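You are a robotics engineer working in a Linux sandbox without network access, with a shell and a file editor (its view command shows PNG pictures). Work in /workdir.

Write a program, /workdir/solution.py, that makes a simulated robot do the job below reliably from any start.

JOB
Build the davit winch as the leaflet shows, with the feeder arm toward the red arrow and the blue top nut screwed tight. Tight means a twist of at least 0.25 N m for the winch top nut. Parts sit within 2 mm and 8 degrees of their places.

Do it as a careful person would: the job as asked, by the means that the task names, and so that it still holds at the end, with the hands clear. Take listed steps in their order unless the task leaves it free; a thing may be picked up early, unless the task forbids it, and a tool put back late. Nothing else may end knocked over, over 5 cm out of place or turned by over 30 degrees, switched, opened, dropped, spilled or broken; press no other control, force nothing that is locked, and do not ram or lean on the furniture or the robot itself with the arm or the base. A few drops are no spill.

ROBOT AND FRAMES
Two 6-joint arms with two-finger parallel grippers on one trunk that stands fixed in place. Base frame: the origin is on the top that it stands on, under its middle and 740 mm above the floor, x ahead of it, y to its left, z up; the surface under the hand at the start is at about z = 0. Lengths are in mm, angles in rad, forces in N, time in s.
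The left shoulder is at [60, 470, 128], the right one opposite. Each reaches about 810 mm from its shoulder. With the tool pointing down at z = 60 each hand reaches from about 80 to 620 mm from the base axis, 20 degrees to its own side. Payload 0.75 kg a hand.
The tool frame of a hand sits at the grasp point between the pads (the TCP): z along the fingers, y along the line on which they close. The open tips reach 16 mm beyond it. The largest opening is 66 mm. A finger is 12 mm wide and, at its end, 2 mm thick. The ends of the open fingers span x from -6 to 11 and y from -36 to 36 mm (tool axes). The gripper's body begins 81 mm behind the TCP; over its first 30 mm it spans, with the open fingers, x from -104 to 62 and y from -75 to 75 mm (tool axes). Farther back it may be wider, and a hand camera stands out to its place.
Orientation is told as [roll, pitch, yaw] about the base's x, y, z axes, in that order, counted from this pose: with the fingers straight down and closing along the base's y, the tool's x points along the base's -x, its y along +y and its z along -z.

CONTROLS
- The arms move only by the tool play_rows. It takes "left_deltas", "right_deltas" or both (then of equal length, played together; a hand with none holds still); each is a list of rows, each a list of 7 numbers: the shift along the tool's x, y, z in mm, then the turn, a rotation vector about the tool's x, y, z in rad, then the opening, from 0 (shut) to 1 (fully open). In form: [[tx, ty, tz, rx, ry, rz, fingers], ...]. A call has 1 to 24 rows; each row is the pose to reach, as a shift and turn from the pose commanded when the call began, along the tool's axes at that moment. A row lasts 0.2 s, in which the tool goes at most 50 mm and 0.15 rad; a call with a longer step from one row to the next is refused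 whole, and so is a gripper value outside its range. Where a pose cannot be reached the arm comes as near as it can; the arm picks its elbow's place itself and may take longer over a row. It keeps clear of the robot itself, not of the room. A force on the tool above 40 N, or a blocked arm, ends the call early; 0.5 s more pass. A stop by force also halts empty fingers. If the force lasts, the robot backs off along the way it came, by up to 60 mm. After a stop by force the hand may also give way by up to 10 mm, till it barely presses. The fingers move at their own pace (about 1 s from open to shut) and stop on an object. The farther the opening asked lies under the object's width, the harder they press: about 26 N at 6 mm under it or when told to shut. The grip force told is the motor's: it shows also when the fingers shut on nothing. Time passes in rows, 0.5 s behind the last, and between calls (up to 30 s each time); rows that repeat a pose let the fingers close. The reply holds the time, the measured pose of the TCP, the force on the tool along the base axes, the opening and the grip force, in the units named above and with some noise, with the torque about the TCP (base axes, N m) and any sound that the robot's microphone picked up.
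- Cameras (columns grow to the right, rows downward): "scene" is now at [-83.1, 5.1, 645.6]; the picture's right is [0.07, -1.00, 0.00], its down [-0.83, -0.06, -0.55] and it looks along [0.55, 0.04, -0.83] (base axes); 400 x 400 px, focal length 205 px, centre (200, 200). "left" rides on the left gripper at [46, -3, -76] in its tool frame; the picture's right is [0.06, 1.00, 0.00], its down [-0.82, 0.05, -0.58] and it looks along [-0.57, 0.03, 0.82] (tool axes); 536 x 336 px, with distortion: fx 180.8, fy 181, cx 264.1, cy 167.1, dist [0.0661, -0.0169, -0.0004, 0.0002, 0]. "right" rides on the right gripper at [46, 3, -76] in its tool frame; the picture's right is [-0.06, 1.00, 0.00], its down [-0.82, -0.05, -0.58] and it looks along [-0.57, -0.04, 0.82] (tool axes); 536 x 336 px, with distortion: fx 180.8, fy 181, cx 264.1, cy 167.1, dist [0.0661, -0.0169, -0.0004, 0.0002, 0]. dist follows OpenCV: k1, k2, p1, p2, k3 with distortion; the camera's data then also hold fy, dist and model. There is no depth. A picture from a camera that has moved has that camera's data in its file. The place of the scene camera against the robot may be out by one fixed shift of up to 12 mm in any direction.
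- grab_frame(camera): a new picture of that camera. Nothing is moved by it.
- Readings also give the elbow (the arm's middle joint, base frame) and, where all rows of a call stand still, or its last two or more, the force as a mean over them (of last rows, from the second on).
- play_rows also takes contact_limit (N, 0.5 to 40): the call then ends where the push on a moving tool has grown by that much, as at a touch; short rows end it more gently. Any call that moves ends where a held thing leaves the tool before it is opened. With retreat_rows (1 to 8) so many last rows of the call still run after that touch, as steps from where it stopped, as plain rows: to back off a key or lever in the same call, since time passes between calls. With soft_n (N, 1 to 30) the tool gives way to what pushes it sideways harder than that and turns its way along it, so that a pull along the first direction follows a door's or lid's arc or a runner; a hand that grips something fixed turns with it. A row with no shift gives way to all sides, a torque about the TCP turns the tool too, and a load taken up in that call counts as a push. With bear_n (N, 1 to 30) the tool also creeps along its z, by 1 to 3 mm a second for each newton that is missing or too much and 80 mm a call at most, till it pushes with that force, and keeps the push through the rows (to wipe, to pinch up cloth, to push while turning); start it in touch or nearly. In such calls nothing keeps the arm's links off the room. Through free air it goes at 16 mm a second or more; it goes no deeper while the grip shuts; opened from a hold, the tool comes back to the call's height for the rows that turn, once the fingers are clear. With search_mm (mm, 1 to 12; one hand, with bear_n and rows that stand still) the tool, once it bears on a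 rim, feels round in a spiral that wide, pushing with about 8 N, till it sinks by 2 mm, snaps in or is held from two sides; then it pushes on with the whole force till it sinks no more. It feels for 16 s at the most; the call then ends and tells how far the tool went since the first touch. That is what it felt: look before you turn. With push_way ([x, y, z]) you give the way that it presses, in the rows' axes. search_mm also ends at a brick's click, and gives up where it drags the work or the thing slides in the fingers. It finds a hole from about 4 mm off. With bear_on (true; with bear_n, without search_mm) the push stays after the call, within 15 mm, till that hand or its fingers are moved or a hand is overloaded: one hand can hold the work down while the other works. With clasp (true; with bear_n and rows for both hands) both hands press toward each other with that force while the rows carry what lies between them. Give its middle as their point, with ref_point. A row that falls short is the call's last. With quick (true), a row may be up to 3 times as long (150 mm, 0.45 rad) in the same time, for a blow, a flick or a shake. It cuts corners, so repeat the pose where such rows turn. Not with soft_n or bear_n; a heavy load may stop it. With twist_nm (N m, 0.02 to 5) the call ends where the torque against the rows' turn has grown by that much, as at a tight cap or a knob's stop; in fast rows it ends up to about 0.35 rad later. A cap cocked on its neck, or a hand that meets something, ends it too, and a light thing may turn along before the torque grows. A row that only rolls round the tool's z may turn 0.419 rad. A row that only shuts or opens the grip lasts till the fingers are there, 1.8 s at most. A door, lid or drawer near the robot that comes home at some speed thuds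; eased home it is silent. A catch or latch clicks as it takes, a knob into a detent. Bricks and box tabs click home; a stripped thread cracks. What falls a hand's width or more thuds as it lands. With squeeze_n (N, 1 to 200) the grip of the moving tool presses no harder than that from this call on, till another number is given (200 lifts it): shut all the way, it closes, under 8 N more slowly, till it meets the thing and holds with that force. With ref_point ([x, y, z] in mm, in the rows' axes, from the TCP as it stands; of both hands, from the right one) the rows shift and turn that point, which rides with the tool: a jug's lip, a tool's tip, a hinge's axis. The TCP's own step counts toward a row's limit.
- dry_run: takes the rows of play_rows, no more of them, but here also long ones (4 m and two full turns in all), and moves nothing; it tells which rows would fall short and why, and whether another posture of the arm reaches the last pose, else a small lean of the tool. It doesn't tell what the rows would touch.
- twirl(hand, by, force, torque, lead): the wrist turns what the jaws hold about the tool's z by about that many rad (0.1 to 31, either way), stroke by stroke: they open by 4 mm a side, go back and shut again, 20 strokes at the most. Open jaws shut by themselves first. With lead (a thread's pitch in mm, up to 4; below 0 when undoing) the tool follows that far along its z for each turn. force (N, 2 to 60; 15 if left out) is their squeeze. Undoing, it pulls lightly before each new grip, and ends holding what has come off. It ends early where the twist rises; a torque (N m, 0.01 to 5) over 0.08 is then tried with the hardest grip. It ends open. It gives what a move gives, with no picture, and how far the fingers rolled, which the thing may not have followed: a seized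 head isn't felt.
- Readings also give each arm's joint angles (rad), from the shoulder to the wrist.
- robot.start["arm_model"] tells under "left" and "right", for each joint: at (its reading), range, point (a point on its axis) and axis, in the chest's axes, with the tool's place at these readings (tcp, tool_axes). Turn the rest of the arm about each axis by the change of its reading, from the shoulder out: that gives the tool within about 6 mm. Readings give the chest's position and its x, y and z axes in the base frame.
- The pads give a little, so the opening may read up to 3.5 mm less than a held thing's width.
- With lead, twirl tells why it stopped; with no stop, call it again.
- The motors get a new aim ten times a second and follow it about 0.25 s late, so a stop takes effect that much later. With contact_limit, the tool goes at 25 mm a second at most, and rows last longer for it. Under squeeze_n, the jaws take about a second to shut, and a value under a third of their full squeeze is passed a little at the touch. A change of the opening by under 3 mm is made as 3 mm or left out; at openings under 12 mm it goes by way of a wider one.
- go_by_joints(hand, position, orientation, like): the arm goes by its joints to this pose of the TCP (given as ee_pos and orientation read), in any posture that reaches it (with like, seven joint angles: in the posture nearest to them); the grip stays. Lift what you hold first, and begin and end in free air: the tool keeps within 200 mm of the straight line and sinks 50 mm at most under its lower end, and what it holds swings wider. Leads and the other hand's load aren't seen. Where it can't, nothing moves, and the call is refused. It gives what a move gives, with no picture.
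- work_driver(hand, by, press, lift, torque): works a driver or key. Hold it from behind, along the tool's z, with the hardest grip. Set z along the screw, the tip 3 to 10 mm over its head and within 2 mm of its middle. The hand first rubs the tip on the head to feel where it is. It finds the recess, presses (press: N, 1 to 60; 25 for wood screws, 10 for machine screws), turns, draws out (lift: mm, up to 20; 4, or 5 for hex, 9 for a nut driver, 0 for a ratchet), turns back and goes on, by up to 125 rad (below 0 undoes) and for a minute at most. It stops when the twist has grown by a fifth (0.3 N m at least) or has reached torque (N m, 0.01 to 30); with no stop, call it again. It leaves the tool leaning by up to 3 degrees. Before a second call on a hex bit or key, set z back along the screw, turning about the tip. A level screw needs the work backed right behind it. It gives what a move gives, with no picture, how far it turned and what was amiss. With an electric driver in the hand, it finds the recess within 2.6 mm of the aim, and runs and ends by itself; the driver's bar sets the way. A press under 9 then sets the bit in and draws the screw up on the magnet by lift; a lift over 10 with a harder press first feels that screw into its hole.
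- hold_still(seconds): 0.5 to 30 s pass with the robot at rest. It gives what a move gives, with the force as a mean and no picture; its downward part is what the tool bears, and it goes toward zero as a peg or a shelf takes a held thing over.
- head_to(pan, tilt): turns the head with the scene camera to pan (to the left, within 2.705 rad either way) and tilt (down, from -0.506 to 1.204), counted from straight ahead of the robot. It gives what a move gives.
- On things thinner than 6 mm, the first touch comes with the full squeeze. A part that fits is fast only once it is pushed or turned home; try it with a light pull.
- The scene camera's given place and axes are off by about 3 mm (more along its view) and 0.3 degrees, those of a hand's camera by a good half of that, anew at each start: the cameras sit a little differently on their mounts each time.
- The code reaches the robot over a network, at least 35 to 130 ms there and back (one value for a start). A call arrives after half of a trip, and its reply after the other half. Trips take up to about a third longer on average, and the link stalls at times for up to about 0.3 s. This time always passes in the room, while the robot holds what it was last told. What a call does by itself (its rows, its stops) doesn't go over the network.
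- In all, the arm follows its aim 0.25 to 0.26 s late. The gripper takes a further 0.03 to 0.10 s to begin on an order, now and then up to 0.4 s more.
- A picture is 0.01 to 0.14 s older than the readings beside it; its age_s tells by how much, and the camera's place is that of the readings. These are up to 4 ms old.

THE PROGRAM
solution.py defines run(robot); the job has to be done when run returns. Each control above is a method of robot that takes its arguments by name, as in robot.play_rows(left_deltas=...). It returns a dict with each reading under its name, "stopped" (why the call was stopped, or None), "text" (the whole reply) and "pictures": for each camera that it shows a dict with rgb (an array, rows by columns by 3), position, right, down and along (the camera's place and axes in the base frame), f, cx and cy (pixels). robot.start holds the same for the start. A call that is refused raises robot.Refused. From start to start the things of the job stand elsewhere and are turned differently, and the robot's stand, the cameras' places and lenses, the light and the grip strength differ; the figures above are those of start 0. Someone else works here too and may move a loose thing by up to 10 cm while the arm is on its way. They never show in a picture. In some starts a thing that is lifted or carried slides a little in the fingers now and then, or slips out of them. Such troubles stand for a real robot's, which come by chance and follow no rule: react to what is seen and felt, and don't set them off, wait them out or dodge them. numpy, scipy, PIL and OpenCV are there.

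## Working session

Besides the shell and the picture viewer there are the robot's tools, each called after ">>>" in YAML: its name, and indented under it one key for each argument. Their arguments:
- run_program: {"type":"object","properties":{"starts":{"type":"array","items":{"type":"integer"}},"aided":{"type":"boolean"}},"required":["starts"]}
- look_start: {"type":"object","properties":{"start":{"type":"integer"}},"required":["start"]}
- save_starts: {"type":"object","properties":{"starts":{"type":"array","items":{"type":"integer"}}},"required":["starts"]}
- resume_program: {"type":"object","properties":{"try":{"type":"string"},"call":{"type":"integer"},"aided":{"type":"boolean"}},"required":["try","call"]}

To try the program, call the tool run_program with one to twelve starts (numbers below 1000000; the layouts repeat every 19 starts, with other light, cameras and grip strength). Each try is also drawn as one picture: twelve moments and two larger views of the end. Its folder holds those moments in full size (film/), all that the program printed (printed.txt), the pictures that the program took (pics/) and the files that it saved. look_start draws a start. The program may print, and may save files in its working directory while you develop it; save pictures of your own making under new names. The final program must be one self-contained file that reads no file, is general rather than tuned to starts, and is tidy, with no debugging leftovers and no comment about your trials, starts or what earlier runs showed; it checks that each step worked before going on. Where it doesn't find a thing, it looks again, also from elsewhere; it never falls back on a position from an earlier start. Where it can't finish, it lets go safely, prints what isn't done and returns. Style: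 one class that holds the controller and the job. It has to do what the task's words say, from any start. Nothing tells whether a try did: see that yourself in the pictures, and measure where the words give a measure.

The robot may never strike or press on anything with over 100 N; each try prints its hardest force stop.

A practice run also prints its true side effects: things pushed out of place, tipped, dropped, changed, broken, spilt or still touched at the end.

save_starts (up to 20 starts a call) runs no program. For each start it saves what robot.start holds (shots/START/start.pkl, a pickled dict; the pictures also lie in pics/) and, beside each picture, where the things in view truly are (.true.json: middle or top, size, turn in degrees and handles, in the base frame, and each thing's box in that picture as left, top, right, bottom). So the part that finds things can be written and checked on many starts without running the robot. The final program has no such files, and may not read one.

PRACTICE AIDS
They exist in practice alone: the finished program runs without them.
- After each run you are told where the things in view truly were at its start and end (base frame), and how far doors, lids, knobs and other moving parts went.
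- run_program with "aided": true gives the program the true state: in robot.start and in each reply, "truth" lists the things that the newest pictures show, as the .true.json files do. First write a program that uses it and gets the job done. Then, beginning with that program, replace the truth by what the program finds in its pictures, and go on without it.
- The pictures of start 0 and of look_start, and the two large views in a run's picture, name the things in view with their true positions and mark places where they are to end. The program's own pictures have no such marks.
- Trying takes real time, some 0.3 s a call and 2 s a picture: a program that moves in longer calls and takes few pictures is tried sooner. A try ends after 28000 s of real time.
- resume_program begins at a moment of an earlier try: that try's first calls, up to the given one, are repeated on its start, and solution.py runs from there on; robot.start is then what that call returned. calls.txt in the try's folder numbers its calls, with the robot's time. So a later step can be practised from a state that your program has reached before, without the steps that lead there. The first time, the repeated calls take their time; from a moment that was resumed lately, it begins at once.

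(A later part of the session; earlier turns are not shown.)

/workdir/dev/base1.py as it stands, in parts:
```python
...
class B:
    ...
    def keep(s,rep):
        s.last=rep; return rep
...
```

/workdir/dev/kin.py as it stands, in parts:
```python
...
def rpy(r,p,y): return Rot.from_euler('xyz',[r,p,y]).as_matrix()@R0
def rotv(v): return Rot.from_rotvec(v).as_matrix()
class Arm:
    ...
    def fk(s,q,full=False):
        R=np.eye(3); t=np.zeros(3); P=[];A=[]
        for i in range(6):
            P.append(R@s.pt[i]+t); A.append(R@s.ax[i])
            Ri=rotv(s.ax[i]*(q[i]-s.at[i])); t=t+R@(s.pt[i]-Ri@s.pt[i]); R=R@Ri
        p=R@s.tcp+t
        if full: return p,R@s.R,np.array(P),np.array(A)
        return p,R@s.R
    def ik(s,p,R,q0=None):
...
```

```bash
cd /workdir/runs; for r in 006_start4 007_start4; do ls -l --time-style=full-iso $r $r/film | awk '{print $7,$9}' | head -12;  ls -l --time-style=full-iso $r/pics/*.png | awk '{print substr($7,1,11),$9}' | sed 's/[0-9a-z_]*\/pics\///' | tr '\n' ' '; done; ps aux --sort=-%cpu | head -5
cd /workdir; cat > /tmp/t.py <<'EOF'
import sys; sys.path.insert(0,'/workdir/dev')
from kin import *
import pickle
np.set_printoptions(precision=1,suppress=True,linewidth=200)
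D=pickle.load(open('runs/007_start4/log.pkl','rb'))
IDX=[0,1,3,4,5,6]
A=Arm(D['start']['arm_model']['left'])
for l in D['log']:
    if l['rep']['stopped']: 
        q=np.array(l['rep']['left_joint angles'])[IDX]; print(q*57.3,A.fk(q,True)[2][[2,4]],l['rep']['left_ee_pos'])
for j in range(6):
    L=[l for l in D['log'] if l['tag']=='joint%d'%j and 'qc' in l]
    qs=[]
    for l in L:
        r=l['rep']; q,e=A.ik(np.array(r['left_ee_pos']),rpy(*r['left_orientation']),l['qc']); qs.append(np.array(r['left_joint angles'])[IDX])
    qs=np.array(qs); qc=np.array([l['qc'] for l in L])
    print(j,'cmd ',(qc[:,j]-qc[0,j])*1000); print('  read',(qs[:,j]-qc[0,j])*1000); print('  others',np.ptp(qs,axis=0)*1000)
EOF
python3 /tmp/t.py
```

```text
 
 
00:00:00.000000000 calls.txt
06:48:54.485075631 film
00:00:00.000000000 film.png
06:48:11.757580615 pics
06:48:11.769074159 printed.txt
06:45:34.221392532 solution.py
 
 
 
00:00:00.000000000 00_0s.png
00:00:00.00 000_left.png 00:00:00.00 000_right.png 00:00:00.00 000_scene.png 00:00:00.00 003_left.png 00:00:00.00 006_left.png 00:00:00.00 008_left.png 00:00:00.00 012_left.png 00:00:00.00 015_left.png 00:00:00.00 017_left.png 00:00:00.00 019_left.png 00:00:00.00 022_left.png 00:00:00.00 024_left.png 00:00:00.00 026_left.png 00:00:00.00 029_left.png 00:00:00.00 031_left.png 00:00:00.00 033_left.png 00:00:00.00 036_left.png 00:00:00.00 038_left.png 00:00:00.00 040_left.png 00:00:00.00 043_left.png 00:00:00.00 045_left.png 00:00:00.00 047_left.png 00:00:00.00 049_left.png 00:00:00.00 052_left.png 00:00:00.00 054_left.png  
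 
00:00:00.000000000 calls.txt
07:02:44.569104240 film
00:00:00.000000000 film.png
07:02:03.237102815 log.pkl
07:01:51.629666826 pics
06:55:24.117089060 printed.txt
06:52:08.155495891 solution.py
 
 
 
00:00:00.00 000_left.png 00:00:00.00 000_right.png 00:00:00.00 000_scene.png 00:00:00.00 006_left.png 00:00:00.00 008_left.png 00:00:00.00 011_left.png 00:00:00.00 013_left.png 00:00:00.00 015_left.png 00:00:00.00 019_left.png 00:00:00.00 021_left.png 00:00:00.00 023_left.png 00:00:00.00 027_left.png 00:00:00.00 029_left.png 00:00:00.00 031_left.png 00:00:00.00 035_left.png 00:00:00.00 037_left.png 00:00:00.00 039_left.png 00:00:00.00 043_left.png 00:00:00.00 045_left.png 00:00:00.00 047_left.png 00:00:00.00 051_left.png 00:00:00.00 053_left.png 00:00:00.00 055_left.png 00:00:00.00 059_left.png 00:00:00.00 061_left.png 00:00:00.00 063_left.png 00:00:00.00 067_left.png 00:00:00.00 069_left.png 00:00:00.00 072_left.png 00:00:00.00 075_left.png 00:00:00.00 078_left.png 00:00:00.00 080_left.png 00:00:00.00 083_left.png 00:00:00.00 086_left.png 00:00:00.00 088_left.png 00:00:00.00 091_left.png 00:00:00.00 094_left.png 00:00:00.00 096_left.png 00:00:00.00 109_left.png 00:00:00.00 124_left.png 00:00:00.00 140_left.png 00:00:00.00 154_left.png 00:00:00.00 170_left.png 00:00:00.00 184_left.png 00:00:00.00 199_left.png 00:00:00.00 214_left.png 00:00:00.00 229_left.png 00:00:00.00 243_left.png 00:00:00.00 258_left.png 00:00:00.00 272_left.png USER       PID %CPU %MEM    VSZ   RSS TTY      STAT START   TIME COMMAND
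root         1  0.4  0.3  66736 12644 ?        S<Ll 06:15   0:11 /process_api --firecracker-init --addr 0.0.0.0:2024 --max-ws-buffer-size 32768 --block-local-connections --log-vsock-port 5002 --control-vsock-port 5001 --listen-vsock-port 2024 --tcp-readiness-only --auth-required
root      1388  0.1  0.0      0     0 ?        I    07:02   0:00 [kdamond.0]
root        47  0.0  0.0      0     0 ?        I    06:15   0:00 [kworker/1:1-cgroup_pidlist_destroy]
[  41.7   43.8   25.3   17.1  116.5 -113.4] [[247.  303.3 303.4]
 [456.3 116.8 410.4]] [404.6, 92.5, 218.6]
[  42.8   45.9   25.3   12.8  114.3 -123.2] [[248.5 295.4 294. ]
 [456.9 102.5 390.6]] [414.3, 86.9, 196.0]
0 cmd  [  0.   3.   6.   9.  12.  15.  18.  15.  12.   9.   6.   3.   0.  -3.  -6.  -9. -12. -15. -18. -15. -12.  -9.  -6.  -3.   0.]
  read [  1.   4.   8.   9.  13.  13.  16.  16.  16.  13.   8.   4.   4.   2.   1.  -3. -10. -10. -13. -13. -13. -10.  -6.  -1.  -1.]
  others [29. 13.  7. 15.  8. 21.]
1 cmd  [  0.   3.   6.   9.  12.  15.  18.  15.  12.   9.   6.   3.   0.  -3.  -6.  -9. -12. -15. -18. -15. -12.  -9.  -6.  -3.   0.]
  read [ -8.6  -8.6  -8.6  -8.6  -2.6  -0.6   1.4   1.4   1.4   1.4   1.4   1.4   1.4   1.4   1.4  -0.6  -3.6  -7.6  -8.6 -10.6 -10.6 -10.6 -10.6 -10.6 -10.6]
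  others [ 2. 12.  2.  7.  5. 13.]
2 cmd  [  0.   4.   8.  12.  16.  20.  24.  20.  16.  12.   8.   4.   0.  -4.  -8. -12. -16. -20. -24. -20. -16. -12.  -8.  -4.   0.]
  read [  6.5   6.5   9.5  13.5  16.5  23.5  25.5  25.5  25.5  22.5  16.5  16.5  13.5   8.5   2.5   1.5  -4.5  -7.5 -11.5 -12.5 -11.5 -11.5  -5.5  -0.5   1.5]
  others [ 2.  2. 38. 15.  7. 21.]
3 cmd  [  0.  10.  20.  30.  40.  50.  60.  50.  40.  30.  20.  10.   0. -10. -20. -30. -40. -50. -60. -50. -40. -30. -20. -10.   0.]
  read [ -5.2   2.8  16.8  25.8  34.8  43.8  55.8  44.8  32.8  25.8  18.8   6.8  -0.2  -9.2 -23.2 -28.2 -42.2 -49.2 -58.2 -58.2 -47.2 -47.2 -30.2 -17.2 -10.2]
  others [  3.   1.   4. 114.   9.  15.]
4 cmd  [  0.   8.  16.  24.  32.  40.  48.  40.  32.  24.  16.   8.   0.  -8. -16. -24. -32. -40. -48. -40. -32. -24. -16.  -8.   0.]
  read [  2.3   2.3  11.3  14.3  25.3  33.3  42.3  44.3  32.3  32.3  23.3  11.3   0.3  -6.7  -9.7 -18.7 -30.7 -42.7 -42.7 -42.7 -37.7 -35.7 -18.7 -16.7  -2.7]
  others [ 3.  2.  1.  9. 87. 12.]
5 cmd  [  0.  12.  24.  36.  48.  60.  72.  60.  48.  36.  24.  12.   0. -12. -24. -36. -48. -60. -72. -60. -48. -36. -24. -12.   0.]
  read [ -1.9   9.1  31.1  44.1  52.1  56.1  72.1  61.1  51.1  45.1  31.1  14.1  12.1   0.1 -16.9 -29.9 -29.9 -48.9 -72.9 -70.9 -50.9 -37.9 -29.9  -4.9   4.1]
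  others [  0.   0.   0.  12.   5. 145.]
```

```bash
cd /workdir; cat > /tmp/t.py <<'EOF'
import sys; sys.path.insert(0,'/workdir/dev')
from kin import *
import pickle
np.set_printoptions(precision=1,suppress=True,linewidth=200)
D=pickle.load(open('runs/007_start4/log.pkl','rb'))
IDX=[0,1,3,4,5,6]
A=Arm(D['start']['arm_model']['left'])
for j in (0,5):
  L=[l for l in D['log'] if l['tag']=='joint%d'%j]
  qc=L[0]['qc']
  for l in L[:20]:
    r=l['rep']; qc=l.get('qc',qc); q=np.array(r['left_joint angles'])[IDX]
    p,R=A.fk(q); Rr=rpy(*r['left_orientation'])
    print(r['t'],'P' if 'pic' in l else ' ',((q-qc)*1000).round().astype(int),np.array(r['left_ee_pos'])-l['cmd']['left'][0],r['left_ee_pos']-p,(Rot.from_matrix(Rr@R.T).as_rotvec()*1000).round(),r['left_force'])
EOF
python3 /tmp/t.py
```

```text
83.8   [  1 -22  15  -7 -10   5] [-0.6  2.2  5.2] [ 0.4 -0.1  0.5] [-2. -0. -0.] [0.2, -1.0, 4.0]
84.6   [  1 -20  15  -9 -10  11] [-0.6  2.5  4.4] [ 0.2 -0.1  0.6] [-0. -1.  1.] [0.1, 1.7, 2.9]
85.5   [  2 -18  15 -10 -10  14] [-0.6  2.4  3.3] [ 0.4 -0.   0.3] [-0. -1.  1.] [-2.2, 3.4, 1.4]
86.3   [  0 -18  15 -10 -10  11] [-0.3  2.5  3.1] [ 0.1 -0.4  0.1] [ 0. -1. -2.] [-1.5, 4.2, 0.9]
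87.1   [  1 -18  15 -12 -10  14] [-0.2  2.4  3.2] [ 0.2 -0.4  0.2] [ 0. -1. -0.] [-2.9, 4.8, 0.2]
88.0   [ -2 -13  13  -3  -5   4] [-0.6  3.2  1.6] [ 0.1 -0.1  0.5] [ 0. -2. -1.] [-4.7, 7.1, -1.3]
88.8   [ -2 -13  11  -3  -2   4] [-0.7  3.1  1.8] [-0.2 -0.1  0.2] [ 1. -1. -1.] [-4.2, 6.2, -2.1]Traceback (most recent call last):
  File "/tmp/t.py", line 12, in <module>
    r=l['rep']; qc=l.get('qc',qc); q=np.array(r['left_joint angles'])[IDX]
                                              ~^^^^^^^^^^^^^^^^^^^^^
KeyError: 'left_joint angles'
```

```bash
cd /workdir; sed -i "s/    r=l\['rep'\]; qc/    if 'pic' in l: print('pic',l['rep']['text'],l['rep'].keys()); continue\n    r=l['rep']; qc/" /tmp/t.py; python3 /tmp/t.py | cut -c1-250
```

```text
83.8   [  1 -22  15  -7 -10   5] [-0.6  2.2  5.2] [ 0.4 -0.1  0.5] [-2. -0. -0.] [0.2, -1.0, 4.0]
84.6   [  1 -20  15  -9 -10  11] [-0.6  2.5  4.4] [ 0.2 -0.1  0.6] [-0. -1.  1.] [0.1, 1.7, 2.9]
85.5   [  2 -18  15 -10 -10  14] [-0.6  2.4  3.3] [ 0.4 -0.   0.3] [-0. -1.  1.] [-2.2, 3.4, 1.4]
86.3   [  0 -18  15 -10 -10  11] [-0.3  2.5  3.1] [ 0.1 -0.4  0.1] [ 0. -1. -2.] [-1.5, 4.2, 0.9]
87.1   [  1 -18  15 -12 -10  14] [-0.2  2.4  3.2] [ 0.2 -0.4  0.2] [ 0. -1. -0.] [-2.9, 4.8, 0.2]
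88.0   [ -2 -13  13  -3  -5   4] [-0.6  3.2  1.6] [ 0.1 -0.1  0.5] [ 0. -2. -1.] [-4.7, 7.1, -1.3]
88.8   [ -2 -13  11  -3  -2   4] [-0.7  3.1  1.8] [-0.2 -0.1  0.2] [ 1. -1. -1.] [-4.2, 6.2, -2.1]
pic taken dict_keys(['stopped', 'text', 'taken', 'pictures'])
89.7   [  1 -13  11  -3  -2   4] [-1.8  2.2  1.9] [-0.2 -0.3  0.3] [ 1. -1. -1.] [-3.9, 6.5, -1.0]
90.6   [  4 -13   9  -2  -2   2] [-2.8  1.4  2. ] [-0.4  0.2 -0.3] [3. 0. 0.] [-3.4, 5.8, -0.7]
91.4   [  4 -13   9   0  -2  -2] [-2.9  1.1  1.9] [-0.2  0.1 -0.4] [ 3. -0.  0.] [-2.5, 3.8, -0.9]
92.2   [  2 -13   9   0  -2  -2] [-2.1  1.4  1.8] [-0.1 -0.1 -0.5] [0. 2. 1.] [-3.1, 3.4, -0.7]
93.0   [  1 -13   9   3  -2  -7] [-2.2  1.6  1.8] [-0.2  0.  -0.4] [0. 1. 0.] [-1.9, 2.4, -0.2]
93.8   [  4 -13   9  -5  -5   4] [-1.8  1.   2.4] [ 0.   0.1 -0.1] [-1.  0. -2.] [0.3, 0.8, 1.6]
94.6   [  5 -13   9  -5  -7   4] [-2.   0.4  2.4] [-0.1  0.1 -0.3] [ 0. -1.  0.] [-0.8, 2.7, 2.5]
95.5   [  7 -13   9  -9  -5   7] [-2.2  0.7  2.2] [ 0.2  0.3 -0.4] [2. 1. 1.] [-4.5, 5.8, -0.4]
96.3   [  6 -13   9  -9  -3   7] [-2.4  0.4  2.2] [-0.2 -0.6 -0.2] [ 0.  0. -2.] [-4.2, 6.2, -0.3]
97.1   [  2 -13   9  -7  -3   7] [-1.3  1.1  2.2] [-0.2 -0.7 -0.2] [ 0. -0. -2.] [-2.2, 1.3, 1.3]
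97.9   [  5 -13   9  -7  -5   7] [-2.2  0.4  2.2] [-0.2 -0.4 -0.3] [ 0. -1. -2.] [-2.3, 2.1, 1.8]
98.7   [  5 -13   9  -5  -5   2] [-2.4  0.6  2.2] [-0.2  0.  -0.3] [1. 1. 1.] [-3.0, 1.9, 1.3]
187.5   [ 1 -6  1 -3 -3 -2] [0.3 0.2 2.2] [0.2 0.4 0.1] [0. 0. 1.] [-2.5, 2.0, -0.3]
188.3   [ 1 -6  1 -3 -3 -3] [0.4 0.1 2.2] [0.3 0.3 0.1] [ 0.  0. -0.] [2.8, -3.4, 2.3]
189.2   [ 1 -6  1 -9 -3  7] [0.8 0.3 2.2] [-0.   0.1  0. ] [-1. -0.  1.] [-0.6, -0.3, 1.9]
190.0   [  1  -6   1 -10  -3   8] [0.8 0.4 2.2] [-0.2  0.1  0. ] [-1. -0. -2.] [0.8, 1.7, 0.2]
190.8   [  1  -6   1 -10  -3   4] [1.1 0.4 2. ] [ 0.1  0.1 -0.2] [ 0. -1.  1.] [-0.5, 0.7, 0.6]
191.6   [ 1 -6  1 -3 -2 -4] [-0.2  0.2  2. ] [-0.2  0.2 -0. ] [ 2. -1.  0.] [-2.0, 3.0, -1.0]
192.5   [ 1 -6  1 -5 -2  0] [-0.   0.3  2. ] [-0.3  0.2 -0. ] [ 1.  0. -0.] [-1.5, 3.6, -0.3]
pic taken dict_keys(['stopped', 'text', 'taken', 'pictures'])
193.4   [ 1 -6  1  2 -2  1] [-0.6 -0.3  1.8] [-0.   0.1 -0.2] [1. 0. 1.] [-0.9, 1.7, 0.0]
194.4   [ 1 -6  1 -2 -2  3] [-0.1 -0.1  1.8] [-0.  -0.  -0.2] [ 1. -0.  1.] [-0.9, 1.5, 0.4]
195.2   [ 1 -6  1 -3 -2  9] [0.2 0.1 2. ] [ 0.2  0.1 -0. ] [ 1.  0. -1.] [-0.3, -1.9, 1.7]
196.1   [ 1 -6  1 -7 -2  7] [0.6 0.4 2. ] [ 0.1  0.1 -0.1] [2. 1. 1.] [0.4, -0.9, -0.1]
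196.9   [ 1 -6  1 -3  2  2] [-0.1  0.4  1.8] [ 0.2 -0.2  0. ] [ 1.  0. -1.] [-3.3, 4.1, -1.8]
197.7   [ 1 -6  1 -5 -3 12] [0.5 0.1 2. ] [ 0.1  0.1 -0.1] [-0.  1.  1.] [1.5, -2.8, 1.4]
198.5   [ 1 -6  1 -7 -3 12] [0.8 0.3 2. ] [ 0.2  0.2 -0.1] [ 0.  1. -1.] [-1.8, 1.7, -0.8]
199.3   [ 1 -6  1 -3  0  7] [0.1 0.6 1.8] [ 0.3  0.3 -0.1] [ 2. -0. -1.] [-2.7, 4.8, -2.0]
200.1   [ 1 -6  1 -7 -3  6] [0.8 0.3 2.1] [ 0.2  0.2 -0. ] [-0.  1.  1.] [-2.0, 2.1, -0.5]
201.0   [ 1 -6  1 -7 -2 18] [0.8 0.3 2.1] [0.3 0.  0. ] [ 1. -1. -0.] [-1.0, 2.6, -0.7]
201.8   [  1  -6   1 -10   0  11] [0.8 0.6 2.1] [ 0.1 -0.2  0.1] [-0. -2.  0.] [-0.6, 1.3, 0.1]
202.6   [ 1 -6  1  0  0 -1] [-0.6 -0.4  1.7] [-0.1 -0.5 -0.2] [-1. -1. -2.] [0.9, -1.0, 0.1]
```

```bash
cd /workdir && cat > dev/vis0.py <<'EOF'
import numpy as np, cv2, pickle
from kin import *
from scipy.optimize import least_squares
np.set_printoptions(precision=2,suppress=True,linewidth=200)
def T(R=np.eye(3),p=(0,0,0)):
    M=np.eye(4); M[:3,:3]=R; M[:3,3]=p; return M
def inv(M): return T(M[:3,:3].T,-M[:3,:3].T@M[:3,3])
def app(M,P): return P@M[:3,:3].T+M[:3,3]
def expm(x): return T(rotv(x[3:6]),x[:3])
def logm(M): return np.r_[M[:3,3],Rot.from_matrix(M[:3,:3]).as_rotvec()]
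def campose(p):
    U,_,V=np.linalg.svd(np.c_[p['right'],p['down'],p['along']]); return T(U@V,p['position'])
def proj(p,P):
    z=np.maximum(P[:,2],1e-3); x=P[:,0]/z; y=P[:,1]/z
    k1,k2,p1,p2,k3=p.get('dist',np.zeros(5))
    r2=x*x+y*y; rc=np.minimum(r2,3.2); k=1+rc*(k1+rc*(k2+rc*k3))
    return np.c_[p['f']*(x*k+2*p1*x*y+p2*(r2+2*x*x))+p['cx'],p.get('fy',p['f'])*(y*k+p1*(r2+2*y*y)+2*p2*x*y)+p['cy']]
def rays(p,uv):
    K=np.array([[p['f'],0,p['cx']],[0,p.get('fy',p['f']),p['cy']],[0,0,1]])
    x=cv2.undistortPoints(np.array(uv,float).reshape(-1,1,2),K,np.array(p.get('dist',np.zeros(5)),float)).reshape(-1,2)
    return np.c_[x,np.ones(len(x))]
def circle(c,r,z,n=48):
    a=(np.arange(n)+.5)*2*np.pi/n
    return np.c_[c[0]+r*np.cos(a),c[1]+r*np.sin(a),np.full(n,z)],np.c_[-np.sin(a),np.cos(a),0*a]
def line(a,b,n=10,m=.12):
    a=np.array(a,float);b=np.array(b,float);t=np.linspace(m,1-m,n)[:,None]
    return a+(b-a)*t,np.tile((b-a)/np.linalg.norm(b-a),(n,1))
def poly(V,z,n=10):
    L=[line([*V[i],z],[*V[(i+1)%len(V)],z],n) for i in range(len(V))]
    return np.vstack([l[0] for l in L]),np.vstack([l[1] for l in L])
def sides(c,r,z0,z1,eye,n=8):
    d=eye[:2]-c; D=np.linalg.norm(d); a=np.arctan2(d[1],d[0]); b=np.arccos(min(1,r/D))
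    L=[line([c[0]+r*np.cos(a+s*b),c[1]+r*np.sin(a+s*b),z0],[c[0]+r*np.cos(a+s*b),c[1]+r*np.sin(a+s*b),z1],n) for s in(1,-1)]
    return np.vstack([l[0] for l in L]),np.vstack([l[1] for l in L])
def hidden(P,eye,cyls,pad=0.):
    d=eye-P; out=np.zeros(len(P),bool)
    for cx,cy,r,z0,z1 in cyls:
        dz=np.where(abs(d[:,2])<1e-6,1e-6,d[:,2])
        ta=(z0+.3-P[:,2])/dz; tb=(z1-.3-P[:,2])/dz
        lo=np.maximum(np.minimum(ta,tb),0); hi=np.minimum(np.maximum(ta,tb),1)
        o=P[:,:2]-[cx,cy]; t=np.clip(-(o*d[:,:2]).sum(1)/((d[:,:2]**2).sum(1)+1e-9),lo,np.maximum(lo,hi))
        own=(np.linalg.norm(o,axis=1)<r+.5)&(P[:,2]>z0-.5)&(P[:,2]<z1+.5)
        out|=(hi>lo)&(np.linalg.norm(o+t[:,None]*d[:,:2],axis=1)<np.where(own,r-.15,r+pad))
    return out
def fmask(p):
    g=cv2.GaussianBlur(p['rgb'],(0,0),1.5).max(2); m=(g<75).astype(np.uint8)
    m[:105]=0
    m=cv2.morphologyEx(m,cv2.MORPH_OPEN,np.ones((5,5),np.uint8))
    n,l=cv2.connectedComponents(m); keep=np.isin(l,[l[300,60],l[300,480]])&(m>0)
    return cv2.dilate(keep.astype(np.uint8),np.ones((9,9),np.uint8))>0
def measure(img,uv,nr,R):
    s=np.arange(-R-1,R+1.01,.5)
    X=(uv[:,None,:]+s[None,:,None]*nr[:,None,:]).astype(np.float32)
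    v=cv2.remap(img,X[...,0],X[...,1],cv2.INTER_LINEAR,borderMode=cv2.BORDER_REPLICATE)
    g=np.linalg.norm(v[:,2:]-v[:,:-2],axis=2); s=s[1:-1]
    pk=(g[:,1:-1]>=g[:,:-2])&(g[:,1:-1]>=g[:,2:])
    sc=np.where(pk,g[:,1:-1],0)*np.exp(-.5*(s[1:-1]/(R*.7))**2)
    k=sc.argmax(1)+1; i=np.arange(len(uv)); a,b,c=g[i,k-1],g[i,k],g[i,k+1]
    off=s[k]+.5*np.clip(.5*(a-c)/np.minimum(a-2*b+c,-1e-6),-.5,.5)
    return off,np.where(sc.max(1)>0,b,0)
def draw(p,uv,sc=3,box=None,col=(0,255,255),img=None):
    im=cv2.resize(p['rgb'],None,fx=sc,fy=sc,interpolation=cv2.INTER_CUBIC) if img is None else img
    for u in uv:
        if abs(u).max()<2000: cv2.circle(im,tuple(np.round(((u+.5)*sc-.5)*4).astype(int).tolist()),3,col,-1,cv2.LINE_AA,2)
    return im
def save(f,im): cv2.imwrite(f,im[...,::-1])
def load(run):
    D=pickle.load(open(f'/workdir/runs/{run}/log.pkl','rb')); out=[]; last=D['start']
    for l in D['log']:
        if 'pic' in l:
            p=l['rep']['pictures'][l['pic']]; p['rep']=last; p['tag']=l['tag']; p['hand']=l['pic']; p['cmd']=l['cmd']; out.append(p)
        else: last=l['rep']
    return D,out
EOF
cat > dev/ped0.py <<'EOF'
from vis0 import *
D,pics=load('007_start4')
pics=[p for p in pics if p['tag']!='fingers']
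Wp=T(rotv([0,0,np.pi/4]),[357.3,74.3,0])
par=dict(px=90,py=85,pz=17,ox=0,oy=0,dr=56,dz=33,a0=62,a1=84,aw=12)
def model(m,eye):
    E={}
    V=np.array([[1,1],[-1,1],[-1,-1],[1,-1]])*[m['px'],m['py']]+[m['ox'],m['oy']]
    E['plate']=poly(V,m['pz'],16)
    E['arrow']=poly([[m['a0'],m['aw']],[m['a0'],-m['aw']],[m['a1'],0]],m['pz'],5)
    E['disc']=circle((0,0),m['dr'],m['dz'])
    return E
if __name__=='__main__':
    ims=[]
    for p in pics[:30:3]+pics[2:9:3]:
        M=inv(campose(p))@Wp; E=model(par,inv(M)[:3,3])
        P=np.vstack([e[0] for e in E.values()]+[circle((0,0),12,161,20)[0]])
        ims.append(draw(p,proj(p,app(M,P)),1))
    save('/tmp/m.png',np.vstack([np.hstack(ims[i:i+3]) for i in range(0,12,3)]))
EOF
cd dev; python3 ped0.py
```

```text
(no output)
```

View /tmp/m.png

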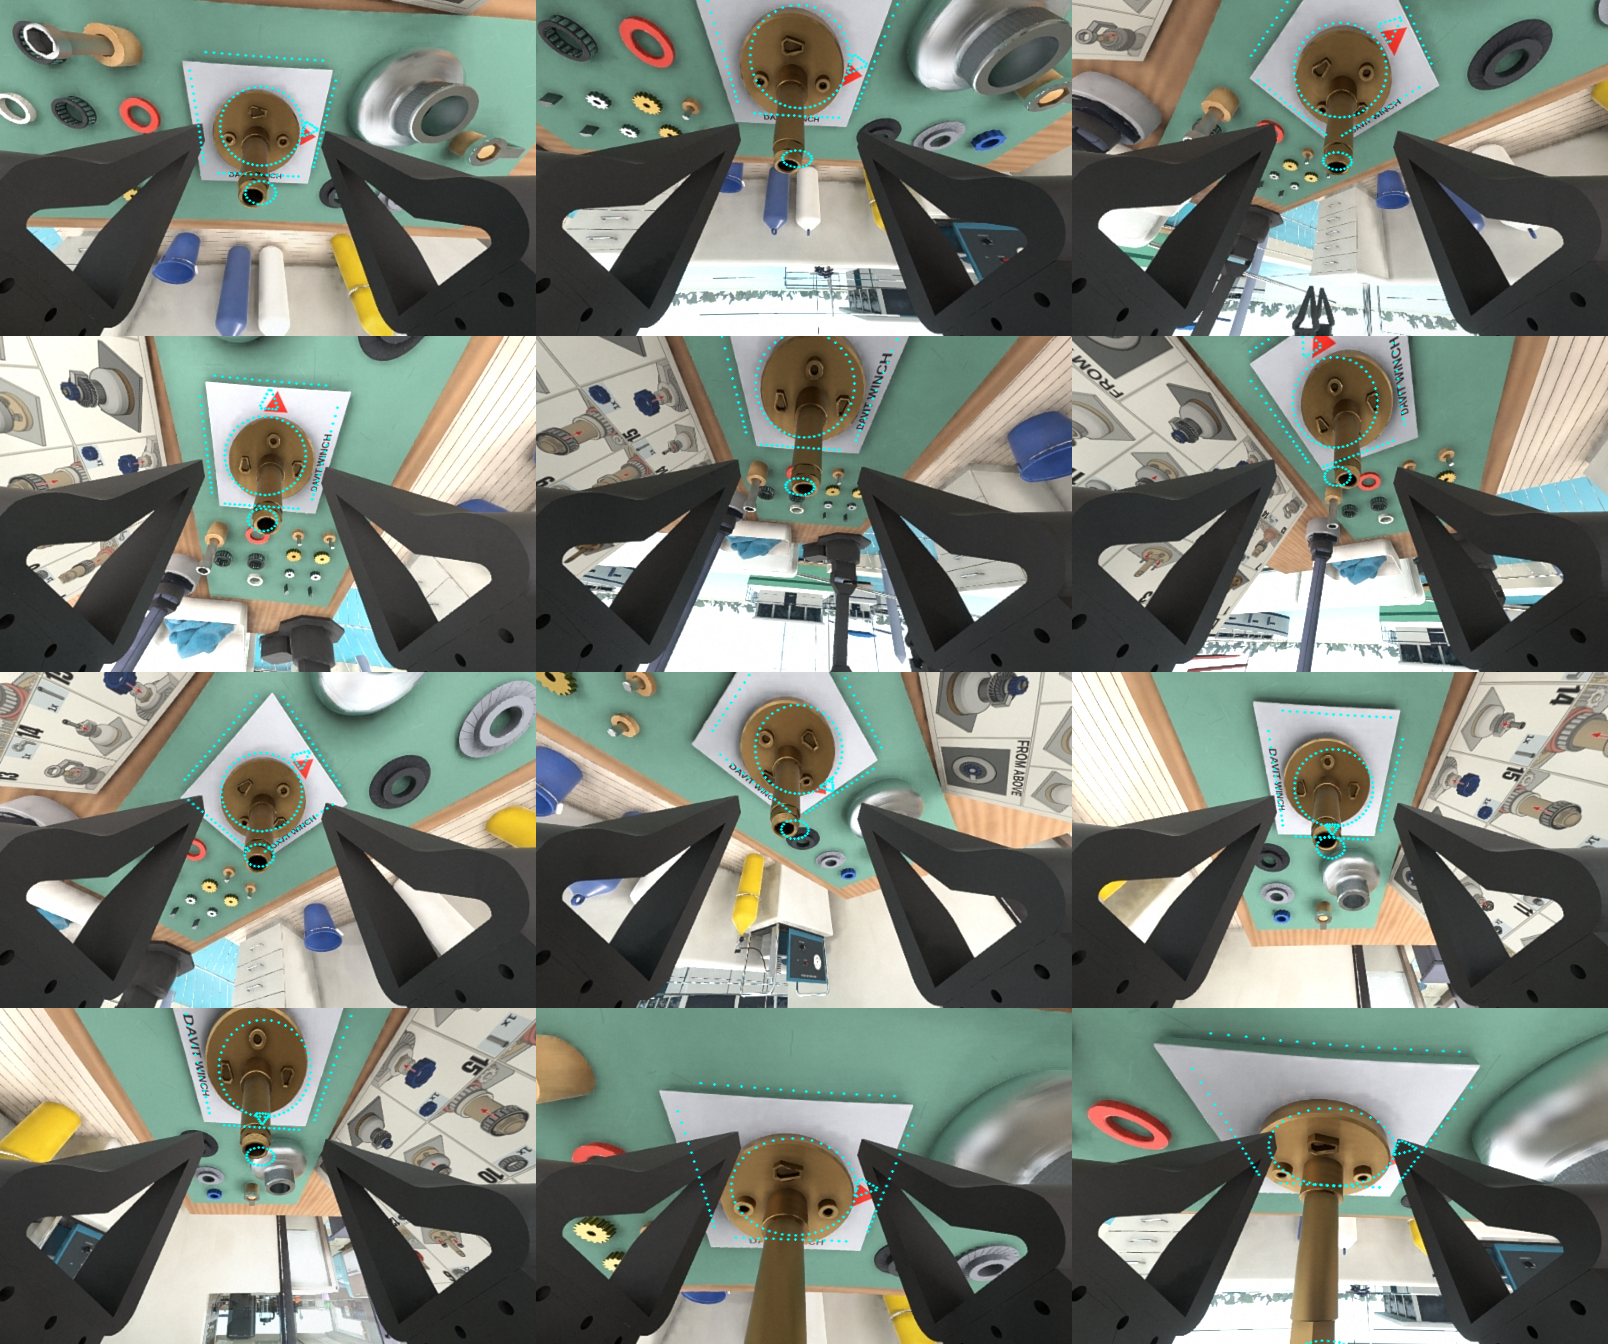

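```bash
cd /workdir/dev && cat > ped1.py <<'EOF'
from vis0 import *
import sys
D,pics=load('007_start4')
pics=[p for p in pics if p['tag']!='fingers']
Wp=T(rotv([0,0,np.pi/4]),[357.3,74.3,0])
par=dict(px=90,py=85,pz=17,ox=0,oy=0,dr=59,dz=31,a0=66,a1=86,aw=12,cr=16.5,cz=58,pr=14,sx=36,sr=8.5,sz=40,sh=4.7,tr=12,th=9,tz=161)
def model(m,eye,lev):
    E={}
    V=np.array([[1,1],[-1,1],[-1,-1],[1,-1]])*[m['px'],m['py']]+[m['ox'],m['oy']]
    E['plate']=poly(V,m['pz'],16)
    E['arrow']=poly([[m['a0'],m['aw']],[m['a0'],-m['aw']],[m['a1'],0]],m['pz'],5)
    if lev>0:
        P,Tn=circle((0,0),m['dr'],m['dz']); E['disc']=(P,Tn)
        E['post']=sides(np.zeros(2),m['pr'],70,125,eye)
    if lev>1:
        E['top']=circle((0,0),m['th'],m['tz'],20)
        for s in(1,-1):
            E['sock%d'%s]=circle((s*m['sx'],0),m['sr'],m['sz'],16)
            E['hole%d'%s]=circle((s*m['sx'],0),m['sh'],m['sz'],12)
        E['collar']=circle((0,0),m['cr'],m['cz'],24)
    return np.vstack([e[0] for e in E.values()]),np.vstack([e[1] for e in E.values()]),np.concatenate([[k]*len(e[0]) for k,e in E.items()])
def cyl(m): return [(0,0,m['dr'],m['pz'],m['dz']),(0,0,m['cr'],m['dz'],m['cz']),(0,0,m['pr'],m['cz'],m['tz'])]
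def corr(p,m,lev,R):
    M=p['M']; eye=inv(M)[:3,3]; P,Tn,ids=model(m,eye,lev)
    Pc=app(M,P); uv=proj(p,Pc); t=proj(p,app(M,P+Tn*.3))-uv; t/=np.linalg.norm(t,axis=1)[:,None]+1e-9; nr=np.c_[-t[:,1],t[:,0]]
    ok=(Pc[:,2]>15)&(uv[:,0]>4)&(uv[:,0]<531)&(uv[:,1]>4)&(uv[:,1]<331)&~hidden(P,eye,cyl(m),2)
    ok&=~((ids=='disc')&((P[:,:2]@eye[:2])>m['dr']**2*.8))
    ok[ok]&=~p['mask'][uv[ok,1].astype(int),uv[ok,0].astype(int)]
    off,g=measure(p['img'],uv,nr,R); ok&=g>4
    return ok,uv+nr*off[:,None],nr,ids
def res(p,M,m,lev,c):
    P,_,_=model(m,inv(p['M'])[:3,3],lev); ok,tg,nr,ids=c
    return ((proj(p,app(M,P[ok]))-tg[ok])*nr[ok]).sum(1)
def fitpose(p,m,lev,R):
    c=corr(p,m,lev,R); 
    f=lambda x: np.r_[res(p,expm(x)@p['M'],m,lev,c),logm(expm(x)@p['M']@inv(p['M0']))*[.05,.05,.05,3,3,3]]
    x=least_squares(f,np.zeros(6),loss='cauchy',f_scale=max(.4,R/6),x_scale=[1,1,1,.01,.01,.01],max_nfev=15).x
    p['M']=expm(x)@p['M']; return c
def bundle(par,lev,R,free):
    cs=[corr(p,par,lev,R) for p in pics]
    for it in range(3):
        H=np.zeros((len(free),)*2); g=np.zeros(len(free)); st=[]
        for p,c in zip(pics,cs):
            r=res(p,p['M'],par,lev,c); w=1/(1+(r/.5)**2)
            Jx=np.array([(res(p,expm(np.eye(6)[i]*1e-4)@p['M'],par,lev,c)-r)/1e-4 for i in range(6)]).T
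            Jm=np.array([(res(p,p['M'],{**par,k:par[k]+1e-3},lev,c)-r)/1e-3 for k in free]).T
            A=np.linalg.inv(Jx.T@(w[:,None]*Jx)+np.eye(6)*1e-3); B=Jx.T@(w[:,None]*Jm); b=Jx.T@(w*r)
            H+=Jm.T@(w[:,None]*Jm)-B.T@A@B; g+=Jm.T@(w*r)-B.T@A@b; st.append((A,B,b))
        d=-np.linalg.solve(H+np.eye(len(free))*.01,g)
        for k,v in zip(free,d): par[k]+=v
        for p,(A,B,b) in zip(pics,st): p['M']=expm(-A@(b+B@d))@p['M']
    r=np.concatenate([res(p,p['M'],par,lev,c) for p,c in zip(pics,cs)]); ids=np.concatenate([c[3][c[0]] for c in cs])
    print({k:round(float(v),2) for k,v in par.items()},{str(k):round(float(np.median(abs(r[ids==k]))),2) for k in set(ids)})
if __name__=='__main__':
    for p in pics:
        p['M0']=p['M']=inv(campose(p))@Wp; p['mask']=fmask(p); p['img']=cv2.GaussianBlur(p['rgb'].astype(np.float32),(0,0),.6)
        for R in (16,12,8,5,3): fitpose(p,par,0,R)
    for R in (5,3,3): bundle(par,1,R,['ox','oy','dr','dz','a0','a1','aw','pr','py'])
    for R in (4,3,3,2,2): bundle(par,2,R,[k for k in par if k not in('px','tz')])
    for p in pics:
        W=Wp@inv(p['M']); C=campose(p); tc=np.array(p['rep']['left_ee_pos'])
        print(p['tag'],(app(W@inv(C),tc[None])[0]-tc),np.degrees(logm(W@inv(C))[3:]),np.degrees(logm(inv(C)@W)[3:]))
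    pickle.dump((par,[p['M'] for p in pics]),open('ped.pkl','wb'))
    ims=[]
    for i in (0,2,5,11,14,26):
        p=pics[i]; P,_,_=model(par,inv(p['M'])[:3,3],2); ims.append(draw(p,proj(p,app(p['M'],P)),3)[:750,530:1060])
    save('/tmp/m.png',np.vstack([np.hstack(ims[i:i+3]) for i in range(0,6,3)]))
EOF
time python3 ped1.py
```

```text
{'px': 90.0, 'py': 84.99, 'pz': 17.0, 'ox': 0.06, 'oy': 0.12, 'dr': 59.81, 'dz': 31.79, 'a0': 64.95, 'a1': 86.76, 'aw': 15.05, 'cr': 16.5, 'cz': 58.0, 'pr': 13.88, 'sx': 36.0, 'sr': 8.5, 'sz': 40.0, 'sh': 4.7, 'tr': 12.0, 'th': 9.0, 'tz': 161.0} {'plate': 0.09, 'disc': 0.19, 'post': 0.17, 'arrow': 0.12}
{'px': 90.0, 'py': 84.97, 'pz': 17.0, 'ox': 0.1, 'oy': 0.16, 'dr': 59.87, 'dz': 31.73, 'a0': 64.97, 'a1': 86.72, 'aw': 15.22, 'cr': 16.5, 'cz': 58.0, 'pr': 13.87, 'sx': 36.0, 'sr': 8.5, 'sz': 40.0, 'sh': 4.7, 'tr': 12.0, 'th': 9.0, 'tz': 161.0} {'plate': 0.09, 'disc': 0.16, 'post': 0.15, 'arrow': 0.1}
{'px': 90.0, 'py': 84.97, 'pz': 17.0, 'ox': 0.1, 'oy': 0.16, 'dr': 59.89, 'dz': 31.71, 'a0': 64.98, 'a1': 86.7, 'aw': 15.23, 'cr': 16.5, 'cz': 58.0, 'pr': 13.87, 'sx': 36.0, 'sr': 8.5, 'sz': 40.0, 'sh': 4.7, 'tr': 12.0, 'th': 9.0, 'tz': 161.0} {'plate': 0.09, 'disc': 0.17, 'post': 0.14, 'arrow': 0.09}
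{'px': 90.0, 'py': 85.04, 'pz': 17.26, 'ox': 0.09, 'oy': 0.21, 'dr': 59.96, 'dz': 31.94, 'a0': 64.93, 'a1': 86.71, 'aw': 15.25, 'cr': 16.94, 'cz': 62.07, 'pr': 13.87, 'sx': 36.19, 'sr': 7.74, 'sz': 41.38, 'sh': 4.18, 'tr': 12.0, 'th': 8.71, 'tz': 161.0} {'disc': 0.19, 'sock1': 0.67, 'sock-1': 0.7, 'post': 0.18, 'arrow': 0.11, 'plate': 0.1, 'hole-1': 0.52, 'hole1': 0.45, 'collar': 0.65, 'top': 1.23}
{'px': 90.0, 'py': 85.03, 'pz': 17.39, 'ox': 0.1, 'oy': 0.19, 'dr': 59.99, 'dz': 32.03, 'a0': 64.9, 'a1': 86.67, 'aw': 15.27, 'cr': 17.5, 'cz': 63.57, 'pr': 13.86, 'sx': 36.24, 'sr': 7.89, 'sz': 42.07, 'sh': 4.11, 'tr': 12.0, 'th': 8.58, 'tz': 161.0} {'disc': 0.18, 'sock1': 0.61, 'sock-1': 0.61, 'post': 0.18, 'arrow': 0.13, 'plate': 0.1, 'hole-1': 0.25, 'hole1': 0.3, 'collar': 0.56, 'top': 0.88}
{'px': 90.0, 'py': 85.06, 'pz': 17.61, 'ox': 0.11, 'oy': 0.17, 'dr': 60.0, 'dz': 32.26, 'a0': 64.89, 'a1': 86.69, 'aw': 15.28, 'cr': 17.79, 'cz': 64.42, 'pr': 13.87, 'sx': 36.22, 'sr': 8.04, 'sz': 42.45, 'sh': 4.15, 'tr': 12.0, 'th': 8.42, 'tz': 161.0} {'disc': 0.17, 'sock1': 0.5, 'sock-1': 0.52, 'post': 0.18, 'arrow': 0.12, 'plate': 0.1, 'hole-1': 0.23, 'hole1': 0.29, 'collar': 0.6, 'top': 0.75}
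{'px': 90.0, 'py': 85.07, 'pz': 17.8, 'ox': 0.12, 'oy': 0.17, 'dr': 60.0, 'dz': 32.43, 'a0': 64.89, 'a1': 86.69, 'aw': 15.3, 'cr': 17.91, 'cz': 64.74, 'pr': 13.86, 'sx': 36.18, 'sr': 8.26, 'sz': 42.85, 'sh': 4.19, 'tr': 12.0, 'th': 8.37, 'tz': 161.0} {'disc': 0.18, 'sock1': 0.32, 'sock-1': 0.32, 'post': 0.17, 'arrow': 0.12, 'plate': 0.1, 'hole-1': 0.22, 'hole1': 0.3, 'collar': 0.51, 'top': 0.65}
{'px': 90.0, 'py': 85.07, 'pz': 18.06, 'ox': 0.13, 'oy': 0.19, 'dr': 60.01, 'dz': 32.68, 'a0': 64.91, 'a1': 86.7, 'aw': 15.3, 'cr': 17.95, 'cz': 65.0, 'pr': 13.86, 'sx': 36.18, 'sr': 8.34, 'sz': 43.17, 'sh': 4.22, 'tr': 12.0, 'th': 8.3, 'tz': 161.0} {'disc': 0.17, 'sock1': 0.29, 'sock-1': 0.3, 'post': 0.2, 'arrow': 0.13, 'plate': 0.1, 'hole-1': 0.25, 'hole1': 0.3, 'collar': 0.49, 'top': 0.55}
views [ 4.36  5.54 -0.07] [ 2.12  2.18 -0.48] [ 3.03 -0.16  0.51]
views [ 2.74  7.05 -1.14] [ 1.62  1.72 -0.49] [ 2.36 -0.23  0.47]
views [ 2.59  6.78 -1.55] [ 1.77  1.73 -0.43] [ 2.46 -0.11  0.47]
views [ 4.5   6.33 -4.39] [ 2.03  1.75 -0.1 ] [2.65 0.13 0.33]
views [ 3.78  7.15 -5.25] [ 1.77  1.27 -0.14] [2.13 0.16 0.47]
views [ 3.99  6.74 -5.33] [ 2.03  1.36 -0.04] [2.37 0.31 0.52]
views [ 1.78  3.44 -2.13] [ 1.97  1.77 -1.03] [ 2.1  -1.75 -0.77]
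views [ 1.65  4.97 -3.85] [ 0.89  1.83 -1.18] [ 1.02 -1.97 -0.77]
views [ 1.15  4.12 -3.87] [ 0.97  1.97 -1.18] [ 1.1  -2.05 -0.88]
views [ 1.63  4.51 -0.66] [ 1.88  1.34 -0.46] [ 0.55 -2.1  -0.92]
views [ 2.66  5.23 -1.22] [ 1.56  1.63 -0.46] [ 0.11 -2.1  -0.92]
views [ 2.77  5.37 -1.39] [ 1.62  1.68 -0.49] [ 0.11 -2.18 -0.94]
views [1.29 3.96 0.65] [ 1.55  1.19 -1.29] [ 0.41 -2.07 -1.02]
views [ 2.05  4.41 -1.13] [ 0.91  1.74 -1.38] [-0.44 -2.16 -0.95]
views [ 1.6   4.09 -1.06] [ 0.84  1.77 -1.44] [-0.51 -2.21 -0.89]
views [-0.48  6.39 -3.84] [ 2.09  1.32 -1.24] [-0.5  -2.47 -1.13]
views [ 3.27  5.56 -1.86] [ 1.36  2.08 -1.04] [-1.68 -1.98 -0.7 ]
views [ 2.41  4.99 -1.05] [ 1.2   1.86 -0.98] [-1.5  -1.81 -0.59]
views [ 2.76  4.9  -0.44] [ 2.03  1.77 -0.35] [ 2.13 -1.55 -0.65]
views [-5.06 15.7  -7.56] [-3.24 -2.26 -0.62] [-3.38  1.33  1.68]
views [ 2.74  6.29 -2.46] [ 1.42  1.76 -0.45] [ 1.52 -1.63 -0.6 ]
views [ 5.82  7.76 -1.66] [1.85 1.97 0.02] [1.86 1.28 1.48]
views [ 5.23  7.48 -1.55] [2.   1.74 0.13] [1.61 1.47 1.51]
views [ 3.78  8.49 -3.56] [1.17 0.59 0.15] [0.51 0.89 0.82]
views [ 4.5   8.48 -0.25] [ 1.17  2.02 -0.54] [0.49 1.55 1.77]
views [ 2.93  6.86 -1.53] [ 1.69  1.46 -0.48] [-0.28  1.53  1.68]
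views [ 2.92  6.54 -1.93] [ 1.73  1.48 -0.46] [-0.29  1.58  1.68]
views [ 3.4   7.3  -0.82] [1.56 1.57 0.3 ] [-0.13  1.51  1.65]
views [-30.52 -12.33  -2.85] [ 4.33 -6.13 -2.91] [-7.27 -3.45  0.29]
views [ 3.93  7.05 -0.87] [1.79 1.25 0.28] [-0.52  1.43  1.59]
joint0 [ 3.45  6.72 -4.61] [ 1.94  1.33 -0.12] [2.29 0.24 0.48]
joint0 [ 3.43  6.68 -4.88] [ 1.85  1.43 -0.26] [2.3  0.08 0.51]
joint1 [ 3.59  6.89 -4.49] [ 1.9   1.43 -0.21] [2.34 0.12 0.48]
joint1 [ 3.45  6.77 -4.83] [ 1.95  1.38 -0.14] [2.33 0.22 0.51]
joint2 [ 3.58  6.69 -4.48] [ 1.97  1.46 -0.22] [2.41 0.13 0.5 ]
joint2 [ 3.46  6.65 -5.14] [ 1.92  1.37 -0.21] [2.31 0.16 0.52]
joint3 [ 3.35  6.52 -4.79] [ 1.82  1.4  -0.33] [2.26 0.13 0.49]
joint3 [ 3.77  6.93 -4.77] [ 1.94  1.38 -0.11] [2.33 0.11 0.49]
joint4 [ 3.29  6.96 -4.52] [ 1.88  1.38 -0.2 ] [2.28 0.14 0.5 ]
joint4 [ 3.57  6.84 -5.11] [ 1.85  1.46 -0.26] [2.34 0.04 0.44]
joint5 [ 3.2   6.65 -4.92] [ 1.94  1.36 -0.14] [2.27 0.36 0.59]
joint5 [ 3.8   6.94 -4.94] [ 1.85  1.45 -0.3 ] [ 2.34 -0.11  0.38]
real	0m53.074s
user	0m52.576s
sys	0m0.532s
```

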